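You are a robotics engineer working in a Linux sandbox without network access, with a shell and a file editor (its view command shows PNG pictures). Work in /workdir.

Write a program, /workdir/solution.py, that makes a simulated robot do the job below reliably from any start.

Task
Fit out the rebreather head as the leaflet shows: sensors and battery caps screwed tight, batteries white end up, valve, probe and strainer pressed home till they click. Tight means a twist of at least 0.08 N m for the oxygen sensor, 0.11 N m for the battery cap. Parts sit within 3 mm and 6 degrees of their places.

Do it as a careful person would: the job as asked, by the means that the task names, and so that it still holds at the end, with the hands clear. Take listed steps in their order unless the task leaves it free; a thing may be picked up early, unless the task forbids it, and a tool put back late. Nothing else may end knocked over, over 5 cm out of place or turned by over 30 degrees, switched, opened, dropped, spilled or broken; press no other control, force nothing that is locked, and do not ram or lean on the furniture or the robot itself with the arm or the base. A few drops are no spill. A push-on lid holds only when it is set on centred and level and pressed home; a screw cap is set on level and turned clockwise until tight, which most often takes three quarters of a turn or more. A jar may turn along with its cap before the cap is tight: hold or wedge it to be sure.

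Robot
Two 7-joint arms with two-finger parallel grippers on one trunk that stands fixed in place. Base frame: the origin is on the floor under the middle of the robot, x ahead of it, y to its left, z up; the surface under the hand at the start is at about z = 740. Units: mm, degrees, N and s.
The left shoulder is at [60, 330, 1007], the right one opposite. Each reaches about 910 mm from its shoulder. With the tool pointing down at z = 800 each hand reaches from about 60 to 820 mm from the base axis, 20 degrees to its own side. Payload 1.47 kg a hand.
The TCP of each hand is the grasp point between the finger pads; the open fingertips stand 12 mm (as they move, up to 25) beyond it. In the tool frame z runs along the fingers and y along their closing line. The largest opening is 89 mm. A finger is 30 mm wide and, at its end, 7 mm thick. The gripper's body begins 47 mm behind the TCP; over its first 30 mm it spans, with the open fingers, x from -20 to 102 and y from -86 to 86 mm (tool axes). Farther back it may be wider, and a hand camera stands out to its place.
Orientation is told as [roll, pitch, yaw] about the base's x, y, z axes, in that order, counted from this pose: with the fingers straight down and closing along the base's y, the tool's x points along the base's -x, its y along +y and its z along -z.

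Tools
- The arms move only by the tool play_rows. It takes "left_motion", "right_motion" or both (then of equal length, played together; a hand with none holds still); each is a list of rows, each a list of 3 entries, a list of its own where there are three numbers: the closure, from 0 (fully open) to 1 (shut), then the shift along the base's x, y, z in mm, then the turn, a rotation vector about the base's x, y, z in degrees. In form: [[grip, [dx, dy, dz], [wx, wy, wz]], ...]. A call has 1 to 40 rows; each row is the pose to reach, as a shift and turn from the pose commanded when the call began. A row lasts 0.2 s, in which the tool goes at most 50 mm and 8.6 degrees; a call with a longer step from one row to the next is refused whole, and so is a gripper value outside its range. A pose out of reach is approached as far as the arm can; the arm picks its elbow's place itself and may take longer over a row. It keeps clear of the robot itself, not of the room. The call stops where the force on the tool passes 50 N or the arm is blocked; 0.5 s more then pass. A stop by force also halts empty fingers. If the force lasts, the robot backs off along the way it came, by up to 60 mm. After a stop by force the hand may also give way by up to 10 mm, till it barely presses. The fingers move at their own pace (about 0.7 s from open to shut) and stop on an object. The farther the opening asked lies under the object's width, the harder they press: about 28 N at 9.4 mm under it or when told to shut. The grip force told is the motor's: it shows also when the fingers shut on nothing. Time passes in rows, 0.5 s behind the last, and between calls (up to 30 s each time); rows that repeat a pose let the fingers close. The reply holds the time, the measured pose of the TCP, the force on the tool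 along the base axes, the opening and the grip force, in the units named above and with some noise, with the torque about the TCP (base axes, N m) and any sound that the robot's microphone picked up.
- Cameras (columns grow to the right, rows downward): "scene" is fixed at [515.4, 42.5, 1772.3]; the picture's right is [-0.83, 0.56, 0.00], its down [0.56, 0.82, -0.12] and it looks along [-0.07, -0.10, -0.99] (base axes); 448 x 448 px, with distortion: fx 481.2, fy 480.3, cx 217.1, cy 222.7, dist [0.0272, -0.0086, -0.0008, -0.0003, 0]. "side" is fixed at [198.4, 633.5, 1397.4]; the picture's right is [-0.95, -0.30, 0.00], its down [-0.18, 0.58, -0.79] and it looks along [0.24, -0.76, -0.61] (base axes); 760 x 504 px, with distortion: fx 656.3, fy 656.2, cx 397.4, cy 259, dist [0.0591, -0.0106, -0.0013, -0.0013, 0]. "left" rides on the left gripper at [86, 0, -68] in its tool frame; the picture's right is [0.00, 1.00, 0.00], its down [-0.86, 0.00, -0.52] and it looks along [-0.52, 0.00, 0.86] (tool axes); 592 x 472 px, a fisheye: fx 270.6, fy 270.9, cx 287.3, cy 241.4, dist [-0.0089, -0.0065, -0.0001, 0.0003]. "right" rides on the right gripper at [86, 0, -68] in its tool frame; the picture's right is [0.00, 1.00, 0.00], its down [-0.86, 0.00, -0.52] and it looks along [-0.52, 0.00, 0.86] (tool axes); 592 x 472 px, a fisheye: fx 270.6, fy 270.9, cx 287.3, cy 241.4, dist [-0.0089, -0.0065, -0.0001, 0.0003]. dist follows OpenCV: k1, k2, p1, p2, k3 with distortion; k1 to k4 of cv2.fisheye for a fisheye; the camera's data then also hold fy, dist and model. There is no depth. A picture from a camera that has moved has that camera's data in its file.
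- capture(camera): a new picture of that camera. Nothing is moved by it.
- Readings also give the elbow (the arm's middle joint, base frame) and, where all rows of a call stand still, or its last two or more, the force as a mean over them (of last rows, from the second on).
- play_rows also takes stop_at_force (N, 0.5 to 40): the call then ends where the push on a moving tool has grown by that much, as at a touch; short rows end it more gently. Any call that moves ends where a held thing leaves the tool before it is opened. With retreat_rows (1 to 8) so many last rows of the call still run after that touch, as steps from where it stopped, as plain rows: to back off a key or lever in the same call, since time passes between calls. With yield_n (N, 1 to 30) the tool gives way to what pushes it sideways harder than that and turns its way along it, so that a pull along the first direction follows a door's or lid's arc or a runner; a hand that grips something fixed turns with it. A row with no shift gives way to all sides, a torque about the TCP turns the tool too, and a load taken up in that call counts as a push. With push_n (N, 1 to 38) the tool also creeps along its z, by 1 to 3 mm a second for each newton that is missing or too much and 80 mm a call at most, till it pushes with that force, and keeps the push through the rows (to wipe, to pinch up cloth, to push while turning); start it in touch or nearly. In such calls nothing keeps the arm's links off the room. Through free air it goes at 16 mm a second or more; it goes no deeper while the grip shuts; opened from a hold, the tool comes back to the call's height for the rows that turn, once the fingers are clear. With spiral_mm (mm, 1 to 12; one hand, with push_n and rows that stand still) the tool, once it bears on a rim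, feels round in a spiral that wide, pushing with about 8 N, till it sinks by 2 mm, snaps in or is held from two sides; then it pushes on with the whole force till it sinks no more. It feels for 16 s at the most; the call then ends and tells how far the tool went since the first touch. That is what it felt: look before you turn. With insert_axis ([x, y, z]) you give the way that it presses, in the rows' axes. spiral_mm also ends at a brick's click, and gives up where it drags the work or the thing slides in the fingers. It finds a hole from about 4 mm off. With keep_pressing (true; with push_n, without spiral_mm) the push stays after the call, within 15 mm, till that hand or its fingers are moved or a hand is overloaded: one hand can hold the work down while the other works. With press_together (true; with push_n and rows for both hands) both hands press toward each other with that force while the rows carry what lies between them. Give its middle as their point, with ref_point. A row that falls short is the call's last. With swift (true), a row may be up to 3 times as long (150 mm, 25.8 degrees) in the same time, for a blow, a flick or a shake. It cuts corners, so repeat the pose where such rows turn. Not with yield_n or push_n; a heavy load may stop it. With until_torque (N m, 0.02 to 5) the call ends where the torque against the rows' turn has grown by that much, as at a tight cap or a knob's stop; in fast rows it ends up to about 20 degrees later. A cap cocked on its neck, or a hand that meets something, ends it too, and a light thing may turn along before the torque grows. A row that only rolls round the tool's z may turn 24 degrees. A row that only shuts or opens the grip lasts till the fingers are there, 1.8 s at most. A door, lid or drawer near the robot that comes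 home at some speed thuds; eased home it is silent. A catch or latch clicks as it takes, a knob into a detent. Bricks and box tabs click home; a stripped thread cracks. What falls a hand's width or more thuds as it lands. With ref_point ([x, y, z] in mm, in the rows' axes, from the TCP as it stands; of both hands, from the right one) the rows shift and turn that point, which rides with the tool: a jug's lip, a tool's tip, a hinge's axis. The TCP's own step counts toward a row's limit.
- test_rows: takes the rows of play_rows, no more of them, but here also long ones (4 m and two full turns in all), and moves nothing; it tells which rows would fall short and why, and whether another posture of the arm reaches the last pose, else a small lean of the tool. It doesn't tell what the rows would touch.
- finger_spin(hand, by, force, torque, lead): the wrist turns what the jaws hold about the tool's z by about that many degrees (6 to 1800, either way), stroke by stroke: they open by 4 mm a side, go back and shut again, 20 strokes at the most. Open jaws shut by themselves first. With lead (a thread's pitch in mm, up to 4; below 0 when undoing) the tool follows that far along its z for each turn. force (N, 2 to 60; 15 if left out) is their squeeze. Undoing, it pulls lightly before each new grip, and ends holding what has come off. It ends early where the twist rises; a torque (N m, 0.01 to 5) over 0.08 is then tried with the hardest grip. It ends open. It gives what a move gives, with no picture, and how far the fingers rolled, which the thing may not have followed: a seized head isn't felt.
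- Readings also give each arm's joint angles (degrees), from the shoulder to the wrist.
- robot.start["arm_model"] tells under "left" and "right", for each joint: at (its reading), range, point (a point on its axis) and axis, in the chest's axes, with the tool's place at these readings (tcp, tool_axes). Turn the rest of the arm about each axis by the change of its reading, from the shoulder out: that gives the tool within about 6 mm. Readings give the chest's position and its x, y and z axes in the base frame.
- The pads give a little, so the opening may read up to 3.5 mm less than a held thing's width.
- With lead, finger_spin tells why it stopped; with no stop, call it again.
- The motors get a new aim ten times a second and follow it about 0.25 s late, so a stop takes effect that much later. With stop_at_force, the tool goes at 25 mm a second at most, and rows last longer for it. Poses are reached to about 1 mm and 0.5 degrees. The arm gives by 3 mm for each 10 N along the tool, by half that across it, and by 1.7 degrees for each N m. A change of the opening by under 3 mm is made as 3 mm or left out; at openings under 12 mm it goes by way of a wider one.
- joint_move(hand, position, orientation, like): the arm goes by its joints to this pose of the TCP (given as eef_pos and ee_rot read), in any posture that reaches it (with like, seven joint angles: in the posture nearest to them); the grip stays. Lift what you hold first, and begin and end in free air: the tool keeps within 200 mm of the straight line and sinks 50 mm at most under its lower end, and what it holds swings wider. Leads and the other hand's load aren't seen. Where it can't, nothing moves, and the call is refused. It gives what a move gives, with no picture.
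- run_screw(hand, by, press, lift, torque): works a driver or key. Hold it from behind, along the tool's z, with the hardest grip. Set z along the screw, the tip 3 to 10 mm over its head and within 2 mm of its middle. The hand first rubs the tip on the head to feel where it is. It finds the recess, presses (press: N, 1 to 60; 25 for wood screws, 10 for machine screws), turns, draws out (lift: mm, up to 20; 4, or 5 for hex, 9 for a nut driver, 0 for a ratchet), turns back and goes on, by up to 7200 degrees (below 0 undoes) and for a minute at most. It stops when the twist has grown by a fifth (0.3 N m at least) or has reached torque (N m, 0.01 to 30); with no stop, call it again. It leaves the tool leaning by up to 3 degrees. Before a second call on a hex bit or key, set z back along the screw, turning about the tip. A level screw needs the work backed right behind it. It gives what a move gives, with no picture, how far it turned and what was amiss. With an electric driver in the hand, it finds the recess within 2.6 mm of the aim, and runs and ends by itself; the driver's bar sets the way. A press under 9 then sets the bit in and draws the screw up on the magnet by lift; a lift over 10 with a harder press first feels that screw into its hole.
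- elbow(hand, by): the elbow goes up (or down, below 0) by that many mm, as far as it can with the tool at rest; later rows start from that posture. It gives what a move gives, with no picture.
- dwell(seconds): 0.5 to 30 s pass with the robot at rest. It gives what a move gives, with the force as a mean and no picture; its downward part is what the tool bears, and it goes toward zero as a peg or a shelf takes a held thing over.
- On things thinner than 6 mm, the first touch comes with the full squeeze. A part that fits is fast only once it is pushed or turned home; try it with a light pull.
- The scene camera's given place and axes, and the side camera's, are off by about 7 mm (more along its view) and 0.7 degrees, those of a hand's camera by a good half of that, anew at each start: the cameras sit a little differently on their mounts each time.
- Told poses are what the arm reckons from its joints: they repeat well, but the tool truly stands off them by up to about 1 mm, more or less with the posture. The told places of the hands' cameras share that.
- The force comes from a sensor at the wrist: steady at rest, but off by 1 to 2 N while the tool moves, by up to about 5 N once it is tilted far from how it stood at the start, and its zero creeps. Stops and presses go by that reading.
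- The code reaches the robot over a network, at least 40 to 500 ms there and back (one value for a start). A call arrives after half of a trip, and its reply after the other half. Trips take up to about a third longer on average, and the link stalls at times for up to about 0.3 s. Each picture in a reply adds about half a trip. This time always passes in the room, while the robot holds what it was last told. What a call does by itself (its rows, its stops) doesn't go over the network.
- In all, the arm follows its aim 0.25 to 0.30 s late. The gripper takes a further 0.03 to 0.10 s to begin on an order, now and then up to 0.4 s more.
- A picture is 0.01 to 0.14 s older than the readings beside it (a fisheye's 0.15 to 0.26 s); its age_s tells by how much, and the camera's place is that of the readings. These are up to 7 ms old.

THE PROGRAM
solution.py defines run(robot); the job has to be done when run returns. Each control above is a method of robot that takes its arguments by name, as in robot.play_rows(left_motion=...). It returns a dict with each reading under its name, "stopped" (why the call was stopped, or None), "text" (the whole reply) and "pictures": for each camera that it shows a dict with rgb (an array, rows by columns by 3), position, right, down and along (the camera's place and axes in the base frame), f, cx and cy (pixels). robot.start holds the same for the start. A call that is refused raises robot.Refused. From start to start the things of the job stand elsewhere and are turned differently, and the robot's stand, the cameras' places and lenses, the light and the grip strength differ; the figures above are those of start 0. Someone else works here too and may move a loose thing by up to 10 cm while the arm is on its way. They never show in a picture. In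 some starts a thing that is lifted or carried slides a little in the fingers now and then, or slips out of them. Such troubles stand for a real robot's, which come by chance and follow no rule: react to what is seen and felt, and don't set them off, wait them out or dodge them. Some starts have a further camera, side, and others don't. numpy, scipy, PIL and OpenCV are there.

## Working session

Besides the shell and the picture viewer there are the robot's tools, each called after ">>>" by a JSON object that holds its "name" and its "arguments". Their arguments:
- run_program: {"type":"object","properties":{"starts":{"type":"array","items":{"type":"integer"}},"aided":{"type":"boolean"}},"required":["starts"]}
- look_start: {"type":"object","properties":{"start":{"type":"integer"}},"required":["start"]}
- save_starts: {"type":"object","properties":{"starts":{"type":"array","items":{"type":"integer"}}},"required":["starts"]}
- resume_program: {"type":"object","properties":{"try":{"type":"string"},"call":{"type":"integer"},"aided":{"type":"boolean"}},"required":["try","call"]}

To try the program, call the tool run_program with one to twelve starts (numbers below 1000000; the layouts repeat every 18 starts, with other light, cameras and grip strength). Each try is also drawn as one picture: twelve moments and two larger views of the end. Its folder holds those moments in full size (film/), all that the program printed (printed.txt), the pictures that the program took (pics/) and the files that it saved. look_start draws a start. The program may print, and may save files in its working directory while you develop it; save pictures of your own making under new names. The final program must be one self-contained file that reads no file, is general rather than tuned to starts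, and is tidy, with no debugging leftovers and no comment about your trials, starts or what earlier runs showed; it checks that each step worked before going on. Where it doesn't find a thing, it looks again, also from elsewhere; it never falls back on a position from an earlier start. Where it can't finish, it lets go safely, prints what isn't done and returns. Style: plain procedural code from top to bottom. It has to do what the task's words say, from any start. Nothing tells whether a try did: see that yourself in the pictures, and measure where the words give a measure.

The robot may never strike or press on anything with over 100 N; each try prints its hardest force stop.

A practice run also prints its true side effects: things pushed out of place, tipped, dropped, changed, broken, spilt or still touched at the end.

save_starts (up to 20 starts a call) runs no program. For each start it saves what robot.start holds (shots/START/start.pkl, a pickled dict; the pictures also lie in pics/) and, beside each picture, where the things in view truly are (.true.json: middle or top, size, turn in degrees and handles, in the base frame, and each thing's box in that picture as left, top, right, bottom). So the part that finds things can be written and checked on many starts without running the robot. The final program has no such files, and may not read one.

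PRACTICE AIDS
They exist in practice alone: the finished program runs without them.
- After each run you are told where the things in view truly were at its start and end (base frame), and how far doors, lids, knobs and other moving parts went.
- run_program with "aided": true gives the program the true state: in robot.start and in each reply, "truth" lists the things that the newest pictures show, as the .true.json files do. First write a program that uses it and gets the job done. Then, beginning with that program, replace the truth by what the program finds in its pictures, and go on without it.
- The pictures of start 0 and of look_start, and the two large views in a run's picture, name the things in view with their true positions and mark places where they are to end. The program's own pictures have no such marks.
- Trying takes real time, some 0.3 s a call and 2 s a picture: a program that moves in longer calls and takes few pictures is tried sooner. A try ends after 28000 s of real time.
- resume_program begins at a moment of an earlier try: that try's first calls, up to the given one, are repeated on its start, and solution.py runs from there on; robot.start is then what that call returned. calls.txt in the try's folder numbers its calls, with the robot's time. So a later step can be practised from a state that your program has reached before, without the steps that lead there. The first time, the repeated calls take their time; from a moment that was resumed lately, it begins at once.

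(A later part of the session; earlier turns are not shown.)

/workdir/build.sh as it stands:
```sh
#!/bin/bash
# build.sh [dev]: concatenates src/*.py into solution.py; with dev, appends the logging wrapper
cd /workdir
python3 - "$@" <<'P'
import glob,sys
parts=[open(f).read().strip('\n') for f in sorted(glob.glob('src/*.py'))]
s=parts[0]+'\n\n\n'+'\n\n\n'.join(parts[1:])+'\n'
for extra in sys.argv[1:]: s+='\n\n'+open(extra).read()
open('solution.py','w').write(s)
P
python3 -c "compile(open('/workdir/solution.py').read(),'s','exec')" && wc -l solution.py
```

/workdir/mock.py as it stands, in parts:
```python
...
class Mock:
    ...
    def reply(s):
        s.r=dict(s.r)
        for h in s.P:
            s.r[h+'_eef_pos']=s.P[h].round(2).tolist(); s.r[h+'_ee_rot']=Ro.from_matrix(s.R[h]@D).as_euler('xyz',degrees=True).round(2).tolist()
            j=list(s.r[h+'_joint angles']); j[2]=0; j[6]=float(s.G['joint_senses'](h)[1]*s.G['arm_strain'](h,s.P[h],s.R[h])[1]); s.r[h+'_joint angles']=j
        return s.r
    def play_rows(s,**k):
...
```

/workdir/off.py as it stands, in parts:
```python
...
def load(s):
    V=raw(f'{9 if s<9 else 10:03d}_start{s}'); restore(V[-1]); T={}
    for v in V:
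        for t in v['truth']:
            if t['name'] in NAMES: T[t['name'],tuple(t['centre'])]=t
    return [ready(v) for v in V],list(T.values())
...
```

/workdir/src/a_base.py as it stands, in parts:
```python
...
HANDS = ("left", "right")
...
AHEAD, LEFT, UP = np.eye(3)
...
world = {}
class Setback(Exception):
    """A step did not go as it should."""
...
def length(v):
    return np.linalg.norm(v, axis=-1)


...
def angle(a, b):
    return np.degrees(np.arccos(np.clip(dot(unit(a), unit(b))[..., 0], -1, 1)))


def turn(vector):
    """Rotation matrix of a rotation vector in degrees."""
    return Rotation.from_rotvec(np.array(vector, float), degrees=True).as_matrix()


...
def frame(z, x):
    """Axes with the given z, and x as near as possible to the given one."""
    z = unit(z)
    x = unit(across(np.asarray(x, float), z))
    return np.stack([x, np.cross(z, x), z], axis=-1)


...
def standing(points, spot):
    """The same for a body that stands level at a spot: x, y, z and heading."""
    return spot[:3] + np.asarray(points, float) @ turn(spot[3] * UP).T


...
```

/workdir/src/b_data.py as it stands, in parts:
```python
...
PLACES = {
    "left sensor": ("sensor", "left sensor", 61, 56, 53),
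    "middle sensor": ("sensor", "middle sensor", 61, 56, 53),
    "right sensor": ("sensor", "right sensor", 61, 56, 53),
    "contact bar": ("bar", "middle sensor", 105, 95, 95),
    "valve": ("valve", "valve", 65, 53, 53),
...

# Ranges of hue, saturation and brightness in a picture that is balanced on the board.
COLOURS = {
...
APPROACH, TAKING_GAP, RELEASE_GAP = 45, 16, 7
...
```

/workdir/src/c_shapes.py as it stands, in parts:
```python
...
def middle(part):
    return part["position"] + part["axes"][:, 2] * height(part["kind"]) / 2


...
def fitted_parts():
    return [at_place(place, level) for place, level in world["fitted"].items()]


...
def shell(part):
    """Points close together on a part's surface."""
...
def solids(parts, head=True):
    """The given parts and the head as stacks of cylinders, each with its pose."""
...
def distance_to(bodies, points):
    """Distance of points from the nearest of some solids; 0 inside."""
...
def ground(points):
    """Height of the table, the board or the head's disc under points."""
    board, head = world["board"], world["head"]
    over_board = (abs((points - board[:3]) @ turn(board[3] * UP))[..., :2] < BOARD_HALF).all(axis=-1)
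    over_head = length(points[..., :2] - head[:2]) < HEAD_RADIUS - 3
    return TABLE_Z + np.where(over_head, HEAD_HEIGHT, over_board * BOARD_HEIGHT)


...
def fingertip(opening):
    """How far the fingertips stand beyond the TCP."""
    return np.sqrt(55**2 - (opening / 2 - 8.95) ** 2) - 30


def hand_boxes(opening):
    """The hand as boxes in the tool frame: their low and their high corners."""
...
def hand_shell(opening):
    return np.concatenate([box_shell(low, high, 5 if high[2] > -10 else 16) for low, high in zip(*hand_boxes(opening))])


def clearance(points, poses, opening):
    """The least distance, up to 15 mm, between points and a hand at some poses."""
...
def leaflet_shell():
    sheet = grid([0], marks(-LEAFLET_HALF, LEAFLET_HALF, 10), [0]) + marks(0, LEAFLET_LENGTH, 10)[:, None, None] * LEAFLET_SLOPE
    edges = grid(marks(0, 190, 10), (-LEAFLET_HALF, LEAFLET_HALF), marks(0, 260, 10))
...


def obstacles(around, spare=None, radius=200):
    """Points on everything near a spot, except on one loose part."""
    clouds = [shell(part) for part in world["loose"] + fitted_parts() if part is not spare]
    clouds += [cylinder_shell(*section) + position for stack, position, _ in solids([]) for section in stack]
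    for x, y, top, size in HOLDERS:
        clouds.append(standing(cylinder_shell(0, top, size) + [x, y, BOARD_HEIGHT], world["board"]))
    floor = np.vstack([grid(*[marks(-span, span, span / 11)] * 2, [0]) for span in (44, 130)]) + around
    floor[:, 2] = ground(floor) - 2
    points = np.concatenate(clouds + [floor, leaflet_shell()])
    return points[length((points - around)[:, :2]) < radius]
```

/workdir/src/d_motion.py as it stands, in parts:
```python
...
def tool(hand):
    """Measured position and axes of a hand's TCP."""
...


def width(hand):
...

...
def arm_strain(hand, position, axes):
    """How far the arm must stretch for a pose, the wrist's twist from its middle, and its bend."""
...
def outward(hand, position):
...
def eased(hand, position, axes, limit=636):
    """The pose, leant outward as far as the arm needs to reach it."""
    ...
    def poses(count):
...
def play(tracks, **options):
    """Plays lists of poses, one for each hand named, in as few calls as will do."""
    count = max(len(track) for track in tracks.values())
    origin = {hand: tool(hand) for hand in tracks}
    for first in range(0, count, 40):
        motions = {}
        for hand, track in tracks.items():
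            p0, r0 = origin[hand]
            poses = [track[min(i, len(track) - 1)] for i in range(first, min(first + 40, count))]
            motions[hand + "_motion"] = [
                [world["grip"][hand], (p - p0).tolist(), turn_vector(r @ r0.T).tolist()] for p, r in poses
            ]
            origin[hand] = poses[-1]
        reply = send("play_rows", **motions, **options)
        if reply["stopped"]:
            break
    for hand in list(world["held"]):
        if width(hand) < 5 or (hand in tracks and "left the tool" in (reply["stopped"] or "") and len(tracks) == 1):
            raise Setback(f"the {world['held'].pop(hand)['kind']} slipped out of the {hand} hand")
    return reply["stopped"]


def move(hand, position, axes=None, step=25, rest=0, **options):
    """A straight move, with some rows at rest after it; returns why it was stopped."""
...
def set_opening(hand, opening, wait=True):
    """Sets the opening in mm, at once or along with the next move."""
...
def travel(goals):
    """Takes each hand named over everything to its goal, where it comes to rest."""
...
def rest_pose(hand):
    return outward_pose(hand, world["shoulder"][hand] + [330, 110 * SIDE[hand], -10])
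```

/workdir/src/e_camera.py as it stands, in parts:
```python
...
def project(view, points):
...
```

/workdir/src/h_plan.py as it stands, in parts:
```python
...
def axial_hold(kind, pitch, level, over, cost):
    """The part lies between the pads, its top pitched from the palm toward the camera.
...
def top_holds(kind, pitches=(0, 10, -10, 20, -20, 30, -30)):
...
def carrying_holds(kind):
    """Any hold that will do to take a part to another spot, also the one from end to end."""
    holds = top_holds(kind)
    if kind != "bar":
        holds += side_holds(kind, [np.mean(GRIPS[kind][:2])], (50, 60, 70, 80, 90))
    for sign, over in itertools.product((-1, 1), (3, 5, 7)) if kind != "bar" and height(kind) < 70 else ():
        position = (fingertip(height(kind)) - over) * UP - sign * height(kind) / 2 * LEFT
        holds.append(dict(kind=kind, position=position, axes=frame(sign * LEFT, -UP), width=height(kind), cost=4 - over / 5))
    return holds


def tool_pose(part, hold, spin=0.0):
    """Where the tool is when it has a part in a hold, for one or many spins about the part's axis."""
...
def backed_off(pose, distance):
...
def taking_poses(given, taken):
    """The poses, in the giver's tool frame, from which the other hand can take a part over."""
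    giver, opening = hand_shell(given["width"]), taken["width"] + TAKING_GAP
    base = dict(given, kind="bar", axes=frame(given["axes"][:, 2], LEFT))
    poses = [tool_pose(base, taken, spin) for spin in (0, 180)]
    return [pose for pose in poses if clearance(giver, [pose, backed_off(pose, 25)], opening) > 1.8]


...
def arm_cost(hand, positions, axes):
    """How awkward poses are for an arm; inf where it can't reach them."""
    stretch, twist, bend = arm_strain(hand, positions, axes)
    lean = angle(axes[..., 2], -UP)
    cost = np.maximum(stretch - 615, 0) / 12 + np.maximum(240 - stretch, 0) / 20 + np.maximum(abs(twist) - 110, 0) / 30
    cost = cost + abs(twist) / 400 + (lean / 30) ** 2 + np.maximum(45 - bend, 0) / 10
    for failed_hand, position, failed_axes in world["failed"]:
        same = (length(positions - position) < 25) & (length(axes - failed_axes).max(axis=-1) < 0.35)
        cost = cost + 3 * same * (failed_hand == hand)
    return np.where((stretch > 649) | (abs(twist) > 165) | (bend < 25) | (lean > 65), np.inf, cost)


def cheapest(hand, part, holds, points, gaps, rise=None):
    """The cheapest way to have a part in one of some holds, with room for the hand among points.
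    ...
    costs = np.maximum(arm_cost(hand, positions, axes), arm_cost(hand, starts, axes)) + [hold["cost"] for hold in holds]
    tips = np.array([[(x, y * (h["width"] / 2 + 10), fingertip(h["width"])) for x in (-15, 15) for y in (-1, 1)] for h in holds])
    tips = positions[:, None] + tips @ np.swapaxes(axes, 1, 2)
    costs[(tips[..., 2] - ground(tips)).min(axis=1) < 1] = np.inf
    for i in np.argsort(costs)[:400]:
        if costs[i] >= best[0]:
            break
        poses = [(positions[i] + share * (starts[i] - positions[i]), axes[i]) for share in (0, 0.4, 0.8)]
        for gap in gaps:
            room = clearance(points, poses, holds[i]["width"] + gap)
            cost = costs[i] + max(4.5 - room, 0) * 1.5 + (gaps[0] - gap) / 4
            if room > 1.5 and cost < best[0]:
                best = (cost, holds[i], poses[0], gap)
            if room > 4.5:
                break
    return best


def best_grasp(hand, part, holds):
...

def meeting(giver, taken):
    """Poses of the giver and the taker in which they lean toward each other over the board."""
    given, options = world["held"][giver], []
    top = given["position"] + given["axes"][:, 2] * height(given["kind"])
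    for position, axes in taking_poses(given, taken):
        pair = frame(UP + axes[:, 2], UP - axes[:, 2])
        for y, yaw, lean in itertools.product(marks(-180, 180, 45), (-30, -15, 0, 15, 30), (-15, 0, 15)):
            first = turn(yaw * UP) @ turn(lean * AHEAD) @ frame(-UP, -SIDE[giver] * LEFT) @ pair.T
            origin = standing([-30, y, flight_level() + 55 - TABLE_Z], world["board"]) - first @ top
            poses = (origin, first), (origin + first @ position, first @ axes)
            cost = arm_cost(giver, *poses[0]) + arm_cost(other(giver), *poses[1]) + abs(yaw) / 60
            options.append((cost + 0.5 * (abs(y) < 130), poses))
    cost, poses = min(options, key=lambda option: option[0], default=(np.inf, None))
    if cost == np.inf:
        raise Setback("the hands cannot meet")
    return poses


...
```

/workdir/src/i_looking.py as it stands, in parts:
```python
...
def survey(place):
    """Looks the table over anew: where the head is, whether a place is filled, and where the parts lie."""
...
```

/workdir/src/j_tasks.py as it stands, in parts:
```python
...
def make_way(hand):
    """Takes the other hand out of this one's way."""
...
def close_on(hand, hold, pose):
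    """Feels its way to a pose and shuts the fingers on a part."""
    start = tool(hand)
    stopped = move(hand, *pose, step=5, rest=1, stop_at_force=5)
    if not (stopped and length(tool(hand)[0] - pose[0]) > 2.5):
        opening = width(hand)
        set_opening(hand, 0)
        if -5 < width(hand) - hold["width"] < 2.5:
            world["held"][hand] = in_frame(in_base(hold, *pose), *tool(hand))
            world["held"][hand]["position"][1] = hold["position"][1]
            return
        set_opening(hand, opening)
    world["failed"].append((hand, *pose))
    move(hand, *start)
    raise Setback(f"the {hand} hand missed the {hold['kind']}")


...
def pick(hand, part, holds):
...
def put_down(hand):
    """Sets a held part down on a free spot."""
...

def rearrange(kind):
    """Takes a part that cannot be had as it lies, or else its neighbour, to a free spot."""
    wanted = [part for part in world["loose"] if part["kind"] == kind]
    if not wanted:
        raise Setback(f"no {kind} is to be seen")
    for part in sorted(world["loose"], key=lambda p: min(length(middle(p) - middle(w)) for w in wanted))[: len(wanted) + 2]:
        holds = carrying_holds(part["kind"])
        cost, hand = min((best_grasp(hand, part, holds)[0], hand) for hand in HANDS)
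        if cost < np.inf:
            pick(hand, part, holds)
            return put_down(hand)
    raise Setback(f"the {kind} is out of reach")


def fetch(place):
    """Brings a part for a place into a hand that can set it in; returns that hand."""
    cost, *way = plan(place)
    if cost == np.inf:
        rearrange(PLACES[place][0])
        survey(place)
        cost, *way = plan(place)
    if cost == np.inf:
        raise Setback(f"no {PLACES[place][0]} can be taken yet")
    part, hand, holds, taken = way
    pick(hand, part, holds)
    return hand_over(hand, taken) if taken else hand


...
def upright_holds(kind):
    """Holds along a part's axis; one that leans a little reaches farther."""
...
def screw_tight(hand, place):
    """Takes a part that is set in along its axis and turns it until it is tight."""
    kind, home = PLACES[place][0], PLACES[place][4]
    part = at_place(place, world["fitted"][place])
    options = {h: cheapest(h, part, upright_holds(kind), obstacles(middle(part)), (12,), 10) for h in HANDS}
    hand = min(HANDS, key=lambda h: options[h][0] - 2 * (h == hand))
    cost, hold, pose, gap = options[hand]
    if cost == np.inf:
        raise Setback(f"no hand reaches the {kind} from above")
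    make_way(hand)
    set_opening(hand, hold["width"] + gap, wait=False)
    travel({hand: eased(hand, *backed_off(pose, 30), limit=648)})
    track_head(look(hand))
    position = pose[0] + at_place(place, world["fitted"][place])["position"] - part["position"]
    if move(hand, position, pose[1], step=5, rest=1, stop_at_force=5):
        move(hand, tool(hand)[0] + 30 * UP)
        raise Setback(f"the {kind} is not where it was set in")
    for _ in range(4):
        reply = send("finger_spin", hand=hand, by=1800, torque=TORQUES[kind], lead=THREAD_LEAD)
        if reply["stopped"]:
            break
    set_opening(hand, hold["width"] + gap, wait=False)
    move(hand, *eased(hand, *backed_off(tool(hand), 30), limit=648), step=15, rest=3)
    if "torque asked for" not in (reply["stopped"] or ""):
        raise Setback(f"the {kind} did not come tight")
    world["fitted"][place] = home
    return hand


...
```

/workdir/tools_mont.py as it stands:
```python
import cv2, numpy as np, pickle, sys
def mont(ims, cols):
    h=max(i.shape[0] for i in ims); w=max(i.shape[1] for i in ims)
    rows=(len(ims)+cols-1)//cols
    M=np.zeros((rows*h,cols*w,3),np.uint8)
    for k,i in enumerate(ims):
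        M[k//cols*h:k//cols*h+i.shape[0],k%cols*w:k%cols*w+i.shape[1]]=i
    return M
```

```bash
cd /workdir && sed -i "s/world.update(robot=r,reading=r.reply())/world['robot']=r; world['reading']=r.reply()/" mt.py && python3 mt.py "[1,4]"
```

```text
1 sim 986 cpu 33: SETBACK left sensor the sensor did not come tight; SETBACK middle sensor the sensor did not come tight; SETBACK right sensor the sensor did not come tight; SETBACK left cap the cap did not come tight; SETBACK right cap the cap did not come tight; 
     ('reach', 'right', ('pick', 'inspect', 'travel')) [519.0, 176.0, 62.0]
     ('near', 'left', ()) (np.float64(0.2), [646.0, 42.0, 856.0])
     ('reach', 'left', ('pick', 'inspect', 'travel')) [556.0, 177.0, 67.0]
     ('near', 'left', ('release', 'set_opening')) (np.float64(1.0), [592.0, 19.0, 859.0])
     ('hands', 'left', ('pick', 'inspect', 'travel')) (np.float64(12.6), [399.0, -271.0, 916.0])
4 sim 986 cpu 45: SETBACK left sensor the sensor did not come tight; SETBACK middle sensor the sensor did not come tight; rearrange ['sensor']; put_down ['left']; SETBACK right sensor the sensor did not come tight; SETBACK left cap the cap did not come tight; SETBACK right cap the cap did not come tight; 
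     ('reach', 'right', ('pick', 'inspect', 'travel')) [442.0, 173.0, 60.0]
     ('near', 'left', ()) (np.float64(0.2), [692.0, 44.0, 856.0])
     ('hands', 'left', ('hand_over', 'close_on', 'set_opening')) (np.float64(0.9), [570.0, -151.0, 928.0])
     ('hands', 'right', ('hand_over', 'release', 'set_opening')) (np.float64(0.9), [567.0, -199.0, 914.0])
     ('near', 'right', ()) (np.float64(0.1), [642.0, 20.0, 889.0])
```

```bash
cd /workdir && sed -i "s/        return s.r$/        return dict(s.r)/" mock.py && cat > t8.py <<'E'
exec(open('/workdir/off.py').read())
W=pickle.load(open('worlds.pkl','rb')); world.update(W[1])
p=np.array([600,100,850.]); A=frame(-UP,AHEAD)
for d in(0,40,-40): print(d,arm_strain('left',p,turn(d*UP)@A))
E
python3 t8.py
```

```text
0 (array(518.7), array(23.1), np.float64(57.2395980794677))
40 (array(518.7), array(63.1), np.float64(57.2395980794677))
-40 (array(518.7), array(-16.9), np.float64(57.2395980794677))
```

View /workdir/start0/pics/000_side.png

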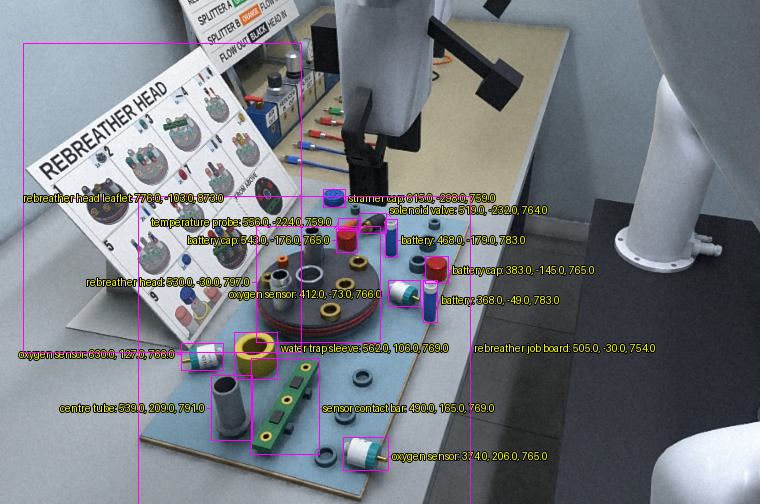

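```bash
cd /workdir && sed -i 's/axes = turn(np.sign(arm_strain(hand, \*pose)\[1\]) \* roll \* UP)/axes = turn(-np.sign(arm_strain(hand, *pose)[1]) * roll * UP)/' src/i_looking.py && sed -i 's/\[330, 110 \* SIDE\[hand\], -10\]/[310, 170 * SIDE[hand], -10]/' src/d_motion.py && sed -i "s/if k.get('swift') or not k.get('stop_at_force'):/if (k.get('swift') or not k.get('stop_at_force')) and not k.get('push_n'):/" mt.py && time python3 mt.py "[0,2,3,5,6,7,8,11,12,13,14,15]" | sed 's/np.float64//'
```

```text
0 sim 988 cpu 66: rearrange ['sensor']; put_down ['left']; rearrange ['valve']; put_down ['right']; 
2 sim 1003 cpu 36: rearrange ['probe']; put_down ['left']; 
     ('hands', 'right', ('hand_over', 'close_on', 'set_opening')) ((0.0), [571.0, 49.0, 919.0])
     ('hands', 'left', ('hand_over', 'close_on', 'set_opening')) ((0.0), [567.0, 53.0, 920.0])
     ('hands', 'left', ('pick', 'inspect', 'travel')) ((8.3), [450.0, -341.0, 921.0])
3 sim 1015 cpu 42: rearrange ['probe']; put_down ['right']; 
     ('reach', 'right', ('pick', 'make_way', 'travel')) [433.0, 177.0, 77.0]
     ('hands', 'right', ('hand_over', 'close_on', 'set_opening')) ((0.0), [522.0, 99.0, 918.0])
     ('near', 'left', ('release', 'set_opening')) ((1.0), [591.0, -80.0, 858.0])
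5 sim 936 cpu 49: rearrange ['sensor']; put_down ['left']; rearrange ['sensor']; put_down ['left']; rearrange ['sensor']; put_down ['left']; rearrange ['sensor']; put_down ['left']; rearrange ['sensor']; put_down ['left']; SETBACK right sensor no sensor can be taken; 
     ('hands', 'right', ('hand_over', 'close_on', 'set_opening')) ((0.0), [573.0, 98.0, 918.0])
6 sim 972 cpu 34: 
     ('hands', 'right', ('hand_over', 'close_on', 'set_opening')) ((0.0), [573.0, 44.0, 920.0])
     ('hands', 'left', ('hand_over', 'close_on', 'set_opening')) ((0.9), [568.0, 54.0, 928.0])
7 sim 984 cpu 37: rearrange ['sensor']; put_down ['left']; 
     ('hands', 'left', ('hand_over', 'close_on', 'set_opening')) ((0.9), [619.0, 157.0, 928.0])
8 sim 943 cpu 32: rearrange ['probe']; put_down ['left']; SETBACK sleeve the hands cannot meet; 
     ('near', 'left', ('rearrange', 'pick', 'move')) ((0.0), [457.0, -127.0, 786.0])
11 sim 958 cpu 30: 
12 sim 980 cpu 35: 
     ('hands', 'left', ('hand_over', 'close_on', 'set_opening')) ((0.9), [573.0, -156.0, 928.0])
     ('hands', 'right', ('hand_over', 'release', 'set_opening')) ((0.9), [570.0, -204.0, 914.0])
     ('near', 'left', ('release', 'set_opening')) ((1.0), [642.0, -30.0, 859.0])
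13 sim 982 cpu 36: rearrange ['valve']; put_down ['left']; 
14 sim 954 cpu 33: 
     ('hands', 'right', ('hand_over', 'close_on', 'set_opening')) ((0.0), [473.0, 48.0, 920.0])
     ('near', 'left', ('release', 'set_opening')) ((1.0), [542.0, -130.0, 859.0])
15 sim 997 cpu 28: rearrange ['probe']; put_down ['right']; 
real	4m2.546s
user	7m14.420s
sys	0m13.373s
```

```bash
cd /workdir && python3 - <<'E'
s=open('src/h_plan.py').read()
s=s.replace('''    giver, opening = hand_shell(given["width"]), taken["width"] + TAKING_GAP
''','''    giver, openings = hand_shell(given["width"]), taken["width"] + np.array([0, TAKING_GAP])
''')
s=s.replace('''if clearance(giver, [pose, backed_off(pose, 25)], opening) > 1.8]''','''if all(clearance(giver, [pose, backed_off(pose, 25)], w) > 1.8 for w in openings)]''')
s=s.replace("(lean > 65)","(lean > 75)")
s=s.replace('''def meeting(giver, taken):''','''def raking(hand, part):
    """The cheapest pose that has the shut fingers just beyond a part."""
    away, blades = outward(hand, middle(part)), []
    for sign, pitch in itertools.product((-1, 1), range(60, 121, 10)):
        blades.append(dict(axial_hold("probe", sign * pitch, 0, 0, abs(pitch - 90) / 20), width=0))
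    spot = middle(part) + away * (((shell(part) - middle(part)) @ away).max() + 22)
    spot[2] = ground(spot) + 11
    behind = dict(kind="probe", position=spot, axes=frame(np.cross(away, UP), UP))
    return cheapest(hand, behind, blades, obstacles(spot), (0,))


def meeting(giver, taken):''')
open('src/h_plan.py','w').write(s)

s=open('src/j_tasks.py').read()
s=s.replace('''    move(hand, *eased(hand, tool(hand)[0] + 25 * UP, tool(hand)[1], 648), step=12)
''','''    lift = UP if part["axes"][2, 2] > 0.7 else -pose[1][:, 2]
    move(hand, tool(hand)[0] + 25 * lift, step=12)
''')
a=s.index('def rearrange('); b=s.index('def fetch(')
s=s[:a]+'''def rake(part):
    """Draws a part toward the robot with the tips of the shut fingers."""
    hand = min(HANDS, key=lambda h: raking(h, part)[0])
    pose = raking(hand, part)[2]
    if pose is None:
        raise Setback(f"the {part['kind']} is out of reach")
    make_way(hand)
    set_opening(hand, 0, wait=False)
    travel({hand: backed_off(pose, APPROACH)})
    if not move(hand, *pose, step=5, stop_at_force=4):
        move(hand, pose[0] - 125 * outward(hand, pose[0]), step=4, stop_at_force=5)
    move(hand, tool(hand)[0] + 15 * outward(hand, pose[0]) + 30 * UP, step=12)


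def rearrange(place):
    """Takes a part that cannot be had as it lies, or else its neighbour, to a free spot."""
    kind = PLACES[place][0]
    wanted = [part for part in world["loose"] if part["kind"] == kind]
    if not wanted:
        raise Setback(f"no {kind} is to be seen")
    gaps = [min(distance_to(solids([part], head=False), middle(w)) for w in wanted) for part in world["loose"]]
    for part in [world["loose"][i] for i in np.argsort(gaps) if gaps[i] < 55]:
        holds = carrying_holds(part["kind"])
        cost, hand = min((best_grasp(hand, part, holds)[0], hand) for hand in HANDS)
        if cost < np.inf:
            return pick(hand, part, holds) and put_down(hand)
    rake(wanted[0])
    survey(place)


'''+s[b:]
s=s.replace("            rearrange(PLACES[place][0])\n","            rearrange(place)\n")
open('src/j_tasks.py','w').write(s)
s=open('mt.py').read()
s=s.replace("for n in('rearrange'","""_rake=rake
def rake(part):
    _rake(part); print('raked',tool('left')[0],tool('left')[1][:,2].round(2).tolist(),end='; '); part['position']=part['position']-100*AHEAD
for n in('rearrange'""")
open('mt.py','w').write(s)
E
time python3 mt.py "[5,8,2,12]" | sed 's/np.float64//'
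```

```text
5 sim 832 cpu 31: rearrange ['right sensor']; SETBACK right sensor the sensor is out of reach; 
8 sim 982 cpu 32: rearrange ['probe']; put_down ['left']; 
     ('near', 'left', ('rearrange', 'pick', 'move')) ((0.0), [457.0, -127.0, 786.0])
     ('reach', 'right', ('hand_over', 'travel')) [413.0, -84.0, 15.0]
2 sim 1003 cpu 32: rearrange ['probe']; put_down ['left']; 
     ('hands', 'left', ('pick', 'inspect', 'travel')) ((8.3), [450.0, -341.0, 921.0])
12 sim 981 cpu 34: 
     ('near', 'left', ('release', 'set_opening')) ((1.0), [642.0, -30.0, 859.0])
real	1m6.278s
user	2m5.229s
sys	0m2.174s
```

```bash
cd /workdir && cat > t8.py <<'E'
exec(open('/workdir/off.py').read())
W=pickle.load(open('worlds.pkl','rb')); V,T=load(5); world.update(W[5])
p=min(world['loose'],key=lambda p:length(middle(p)-(892,175,755)))
print(world['leaflet'],world['board'],middle(p),standing([[0,211,0],[153,211,265]],world['leaflet']))
_o=obstacles
obstacles=lambda *a,**k:np.zeros((1,3))
r=raking('left',p); print(r[0],r[2])
obstacles=_o
pts=obstacles(r[2][0]); 
lo,hi=hand_boxes(0); loc=(pts-r[2][0])@r[2][1]
g=length(np.maximum(np.maximum(lo-loc[:,None],loc[:,None]-hi),0)); print(g.min(0),pts[g.argmin(0)])
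ims=[]
for v in sorted(V,key=lambda v:length(v['eye']-middle(p)))[:4]:
    im=v['rgb'][:,:,::-1].copy()
    for u in project(v,leaflet_shell()): cv2.circle(im,tuple(u.astype(int)),0,(0,0,255),-1)
    ims.append(im)
cv2.imwrite('v/a.png',np.vstack([np.hstack(ims[:2]),np.hstack(ims[2:])]))
E
python3 t8.py
```

```text
[ 791.7 -104.5  740.     7.5] [603.1 -79.5 740.    0. ] [891.5 175.  755.5] [[ 764.1  104.7  740. ]
 [ 915.8  124.7 1005. ]]
inf NoneTraceback (most recent call last):
  File "/workdir/t8.py", line 9, in <module>
    pts=obstacles(r[2][0]);
                  ~~~~^^^
TypeError: 'NoneType' object is not subscriptable
```

View /workdir/v/a.png

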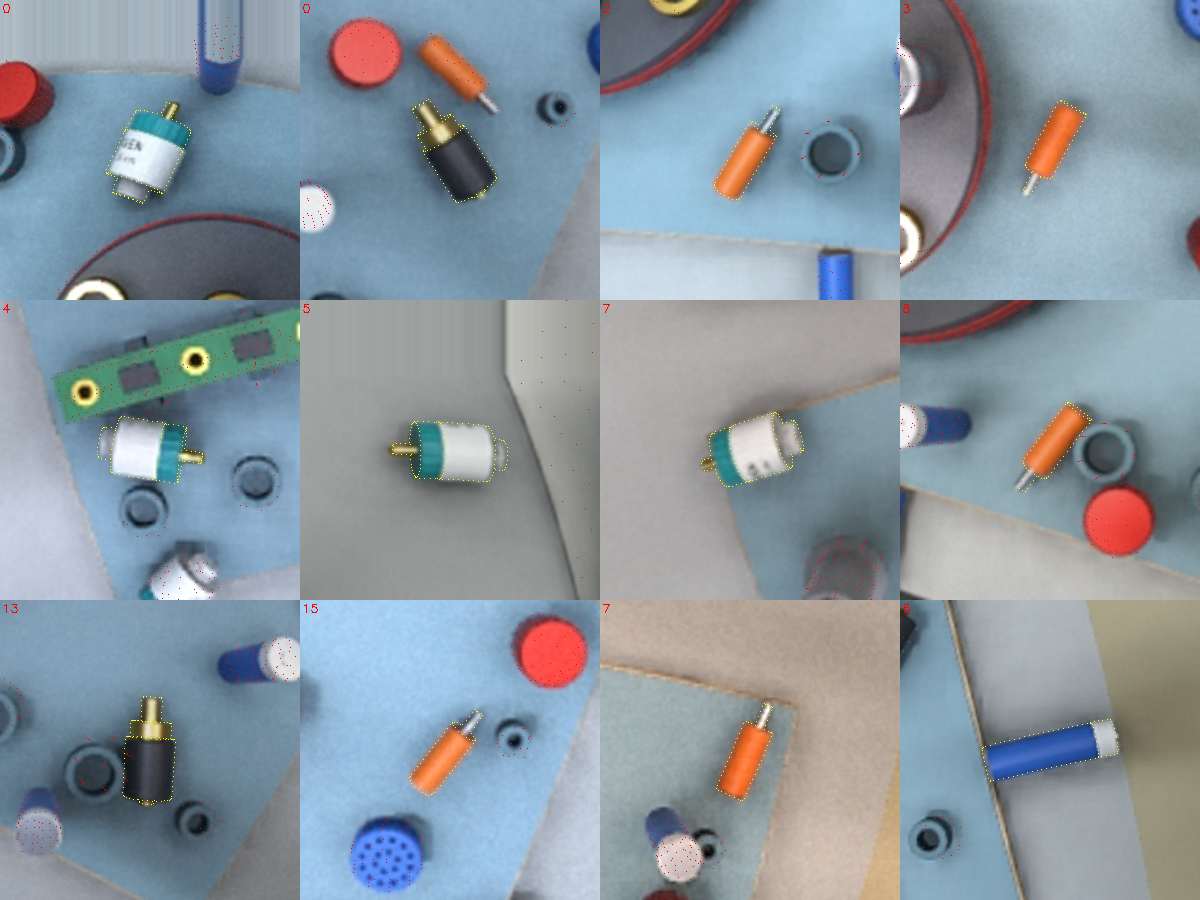

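```bash
cd /workdir && cat > t8.py <<'E'
exec(open('/workdir/off.py').read())
W=pickle.load(open('worlds.pkl','rb')); V,T=load(5); world.update(W[5])
p=min(world['loose'],key=lambda p:length(middle(p)-(892,175,755)))
print(world['shoulder'])
for x in(892,910,930):
  tip=np.array([x,175,751.]); o=outward('left',tip)
  for lean in(25,30,35,40,45,50,55,60):
    A=turn(lean*np.cross(o,UP))@frame(-UP,o); print(x,lean,np.round(arm_strain('left',tip-24.5*A[:,2],A)),end=' ')
  print()
ims=[]
for v in sorted(V,key=lambda v:length(v['eye']-middle(p)))[:4]:
    im=v['rgb'][:,:,::-1].copy()
    for u in project(v,leaflet_shell()): cv2.circle(im,tuple(u.astype(int)),0,(0,0,255),-1)
    ims.append(im)
cv2.imwrite('v/a.png',np.vstack([np.hstack(ims[:2]),np.hstack(ims[2:])]))
E
python3 t8.py
```

```text
{'left': array([  60.1,  329.9, 1007.1]), 'right': array([  60.1, -330.1, 1007.1])}
892 25 [664.  -0.  49.] 892 30 [647.  -0.  39.] 892 35 [633.   0.  25.] 892 40 [621.   0.  14.] 892 45 [612.  -0.   5.] 892 50 [606.   0.   4.] 892 55 [ 603. -180.   11.] 892 60 [ 603. -180.    4.] 
910 25 [682.   0.  50.] 910 30 [665.  -0.  43.] 910 35 [651.   0.  36.] 910 40 [639.   0.  20.] 910 45 [629.   0.  10.] 910 50 [623.   0.   1.] 910 55 [620.  -0.   7.] 910 60 [ 619. -180.    9.] 
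930 25 [701.   0.  50.] 930 30 [685.   0.  43.] 930 35 [670.   0.  36.] 930 40 [658.  -0.  29.] 930 45 [649.  -0.  21.] 930 50 [642.  -0.   8.] 930 55 [639.   0.   1.] 930 60 [638.  -0.   8.] 
```

View /workdir/v/a.png

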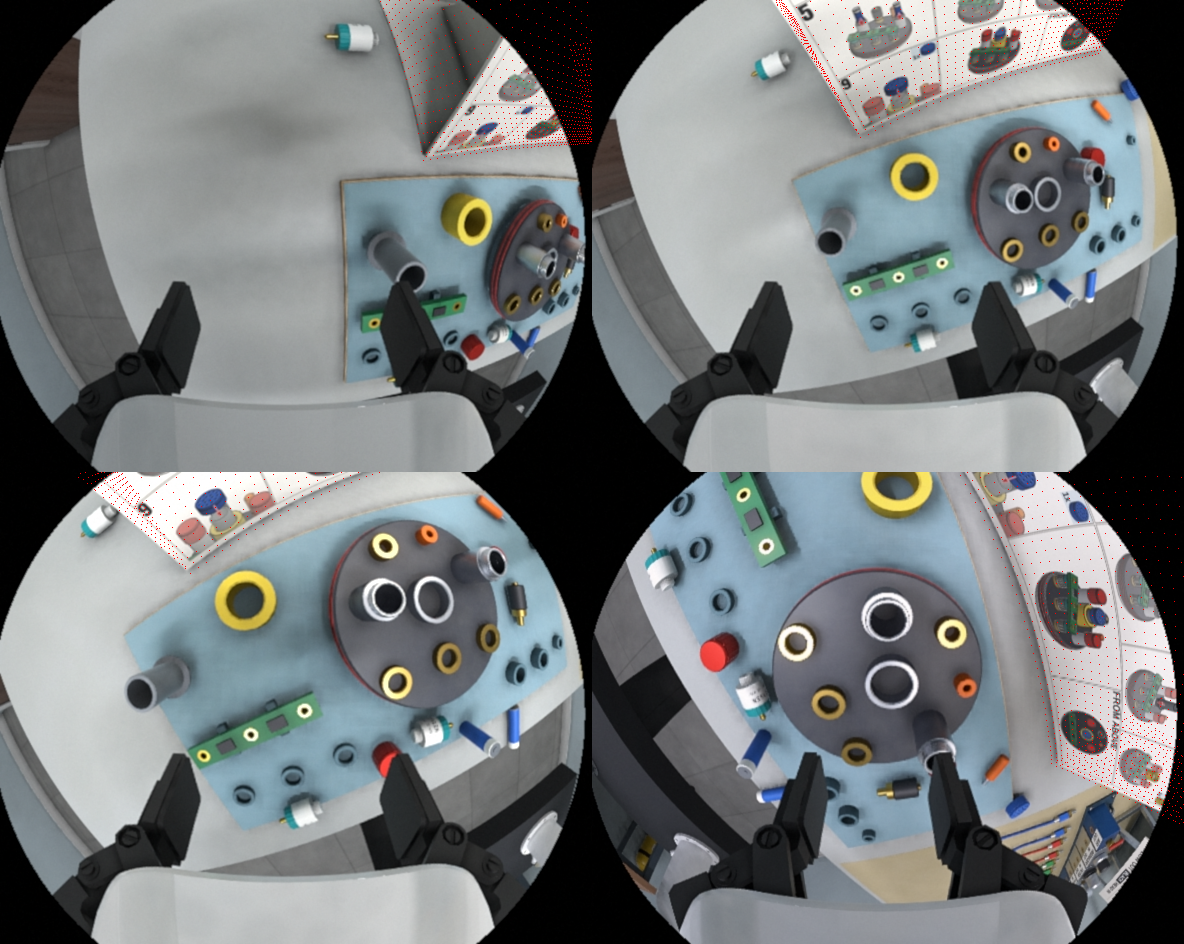

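```bash
cd /workdir && cat > t8.py <<'E'
exec(open('/workdir/off.py').read())
W=pickle.load(open('worlds.pkl','rb')); world.update(W[5])
p=min(world['loose'],key=lambda p:length(middle(p)-(892,175,755)))
p=dict(p,axes=frame(LEFT,UP),position=np.array([891,149,754.5]))
pts=obstacles(middle(p),p); pts=pts[pts[:,2]>742]
R=[]
for sign in(-1,1):
 for pitch in(70,75,80,85,90):
  for level in(25,30,35):
   h=axial_hold('sensor',sign*pitch,level,0,0)
   for spin in np.arange(0,360,1.):
    P,A=tool_pose(p,h,spin)
    if A[2,2]>-.5 or A[0,2]<0: continue
    st=arm_strain('left',P,A)
    if st[0]>650 or abs(st[1])>165: continue
    tips=P+np.array([(x,y*(14.5+3+7),fingertip(35)) for x in(-15,15) for y in(-1,1)])@A.T
    R.append((round(tips[:,2].min()-740,1),sign*pitch,level,round(angle(A[:,2],-UP)),np.round(st).tolist(),P,A))
R.sort(key=lambda r:-r[0])
for r in R[:24]: print(r[:5],round(clearance(pts,[(r[5],r[6]),backed_off(r[5:],20),backed_off(r[5:],40)],35),1))
E
python3 t8.py | sed 's/np.float64//g'
```

```text
((3.0), -90, 35, 29, [650.0, -75.0, 45.0]) 0.0
((3.0), 90, 35, 29, [650.0, 105.0, 45.0]) 0.3
((2.6), -90, 25, 30, [648.0, -73.0, 42.0]) 0.0
((2.6), -90, 30, 30, [647.0, -73.0, 40.0]) 0.0
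((2.6), -90, 35, 30, [646.0, -74.0, 39.0]) 0.0
((2.6), 90, 25, 30, [648.0, 107.0, 42.0]) 0.0
((2.6), 90, 30, 30, [647.0, 107.0, 40.0]) 0.0
((2.6), 90, 35, 30, [646.0, 106.0, 39.0]) 1.5
((2.2), -85, 35, 28, [650.0, -82.0, 45.0]) 0.0
((2.2), -90, 25, 31, [645.0, -72.0, 37.0]) 0.0
((2.2), -90, 30, 31, [644.0, -72.0, 37.0]) 0.0
((2.2), -90, 35, 31, [643.0, -73.0, 36.0]) 0.0
((2.2), 85, 35, 28, [650.0, 98.0, 45.0]) 1.9
((2.2), 90, 25, 31, [645.0, 108.0, 37.0]) 0.0
((2.2), 90, 30, 31, [644.0, 108.0, 37.0]) 0.0
((2.2), 90, 35, 31, [643.0, 107.0, 36.0]) 1.5
((1.9), -90, 25, 32, [643.0, -71.0, 34.0]) 0.0
((1.9), -90, 30, 32, [642.0, -71.0, 34.0]) 0.0
((1.9), -90, 35, 32, [641.0, -72.0, 33.0]) 0.0
((1.9), 90, 25, 32, [643.0, 109.0, 34.0]) 0.0
((1.9), 90, 30, 32, [642.0, 109.0, 34.0]) 0.0
((1.9), 90, 35, 32, [641.0, 108.0, 33.0]) 1.5
((1.8), -85, 25, 29, [648.0, -80.0, 41.0]) 0.0
((1.8), -85, 30, 29, [647.0, -81.0, 40.0]) 0.0
```

```bash
cd /workdir && python3 - <<'E'
s=open('src/h_plan.py').read()
a=s.index('def raking('); b=s.index('def meeting(')
s=s[:a]+s[b:]
s=s.replace('''also the one from end to end."""
    holds = top_holds(kind)
''','''also by its stub or from end to end."""
    holds = top_holds(kind)
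    for pitch, over in itertools.product((-90, 90), (4, 6)) if kind in STUBS else ():
        holds.append(dict(axial_hold(kind, pitch, STUBS[kind][0], over, 5 - over / 5), width=STUBS[kind][1]))
''')
open('src/h_plan.py','w').write(s)
s=open('src/b_data.py').read()
s=s.replace('''# Ranges of hue''','''# Where the fingers take a part by its thin end: the middle of the pads, and the width there.
STUBS = {"sensor": (59.5, 5.4), "probe": (-5.5, 5), "valve": (-5.5, 10)}

# Ranges of hue''')
open('src/b_data.py','w').write(s)
s=open('src/j_tasks.py').read()
a=s.index('def rake('); b=s.index('def rearrange(')
s=s[:a]+s[b:]
s=s.replace('''    rake(wanted[0])
    survey(place)
''','''    raise Setback(f"the {kind} is out of reach")
''').replace('''def rearrange(place):''','def rearrange(kind):').replace('''    kind = PLACES[place][0]
    wanted =''','    wanted =').replace("rearrange(place)","rearrange(PLACES[place][0])")
s=s.replace('if -5 < width(hand) - hold["width"] < 2.5:','if -4.2 < width(hand) - hold["width"] < 2.5:')
open('src/j_tasks.py','w').write(s)
s=open('src/d_motion.py').read()
s=s.replace('''    for hand in list(world["held"]):
        if width(hand) < 5 or (hand in tracks and "left the tool" in (reply["stopped"] or "") and len(tracks) == 1):
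''','''    for hand, hold in list(world["held"].items()):
        if width(hand) < 0.2 * hold["width"] or (list(tracks) == [hand] and "left the tool" in (reply["stopped"] or "")):
''')
open('src/d_motion.py','w').write(s)
s=open('mt.py').read()
a=s.index('_rake=rake'); b=s.index("for n in('rearrange'")
s=s[:a]+s[b:]
open('mt.py','w').write(s)
E
time python3 mt.py "[5,8]" | sed 's/np.float64//'
```

```text
5 sim 997 cpu 30: rearrange ['sensor']; put_down ['left']; 
8 sim 982 cpu 27: rearrange ['probe']; put_down ['left']; 
     ('near', 'left', ('rearrange', 'pick', 'move')) ((0.0), [457.0, -127.0, 786.0])
     ('reach', 'right', ('hand_over', 'travel')) [413.0, -84.0, 15.0]
real	0m30.414s
user	0m54.479s
sys	0m1.737s
```

```bash
cd /workdir && python3 - <<'E'
s=open('src/h_plan.py').read()
s=s.replace('''        for gap in gaps:
            room = clearance(points, poses, holds[i]["width"] + gap)
''','''        shut = clearance(points, poses[:1], holds[i]["width"]) + 1
        for gap in gaps if shut > 1.5 else ():
            room = min(shut, clearance(points, poses, holds[i]["width"] + gap))
''')
open('src/h_plan.py','w').write(s)
E
python3 mt.py "[0,8]" | sed 's/np.float64//'; ./build.sh devwrap.py
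```

```text
0 sim 530 cpu 37: SETBACK left sensor no hand reaches the sensor from above; SETBACK middle sensor no hand reaches the sensor from above; rearrange ['sensor']; put_down ['left']; SETBACK right sensor no hand reaches the sensor from above; rearrange ['valve']; put_down ['right']; SETBACK left cap no hand reaches the cap from above; SETBACK right cap no hand reaches the cap from above; 
8 sim 551 cpu 35: SETBACK left sensor no hand reaches the sensor from above; SETBACK middle sensor no hand reaches the sensor from above; SETBACK right sensor no hand reaches the sensor from above; rearrange ['probe']; put_down ['left']; rearrange ['probe']; put_down ['left']; SETBACK left cap no hand reaches the cap from above; SETBACK right cap no hand reaches the cap from above; 
     ('reach', 'right', ('hand_over', 'travel')) [413.0, -84.0, 15.0]
1880 solution.py
```

```bash
cd /workdir && python3 - <<'E'
s=open('src/c_shapes.py').read()
s=s.replace('''def obstacles(around, spare=None, radius=200):
    """Points on everything near a spot, except on one loose part."""
    clouds = [shell(part) for part in world["loose"] + fitted_parts() if part is not spare]
''','''def obstacles(around, spare=None, radius=200):
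    """Points on everything near a spot, except on one part."""
    parts = world["loose"] + fitted_parts()
    clouds = [shell(part) for part in parts if spare is None or (part["position"] != spare["position"]).any()]
''')
open('src/c_shapes.py','w').write(s)
s=open('src/j_tasks.py').read()
s=s.replace("upright_holds(kind), obstacles(middle(part)), (12,), 10)","upright_holds(kind), obstacles(middle(part), part), (12,), 10)")
open('src/j_tasks.py','w').write(s)
E
python3 mt.py "[0,7]" | sed 's/np.float64//'; ./build.sh devwrap.py
```

```text
0 sim 987 cpu 35: rearrange ['sensor']; put_down ['left']; rearrange ['valve']; put_down ['right']; 
7 sim 983 cpu 30: rearrange ['sensor']; put_down ['left']; 
1881 solution.py
```

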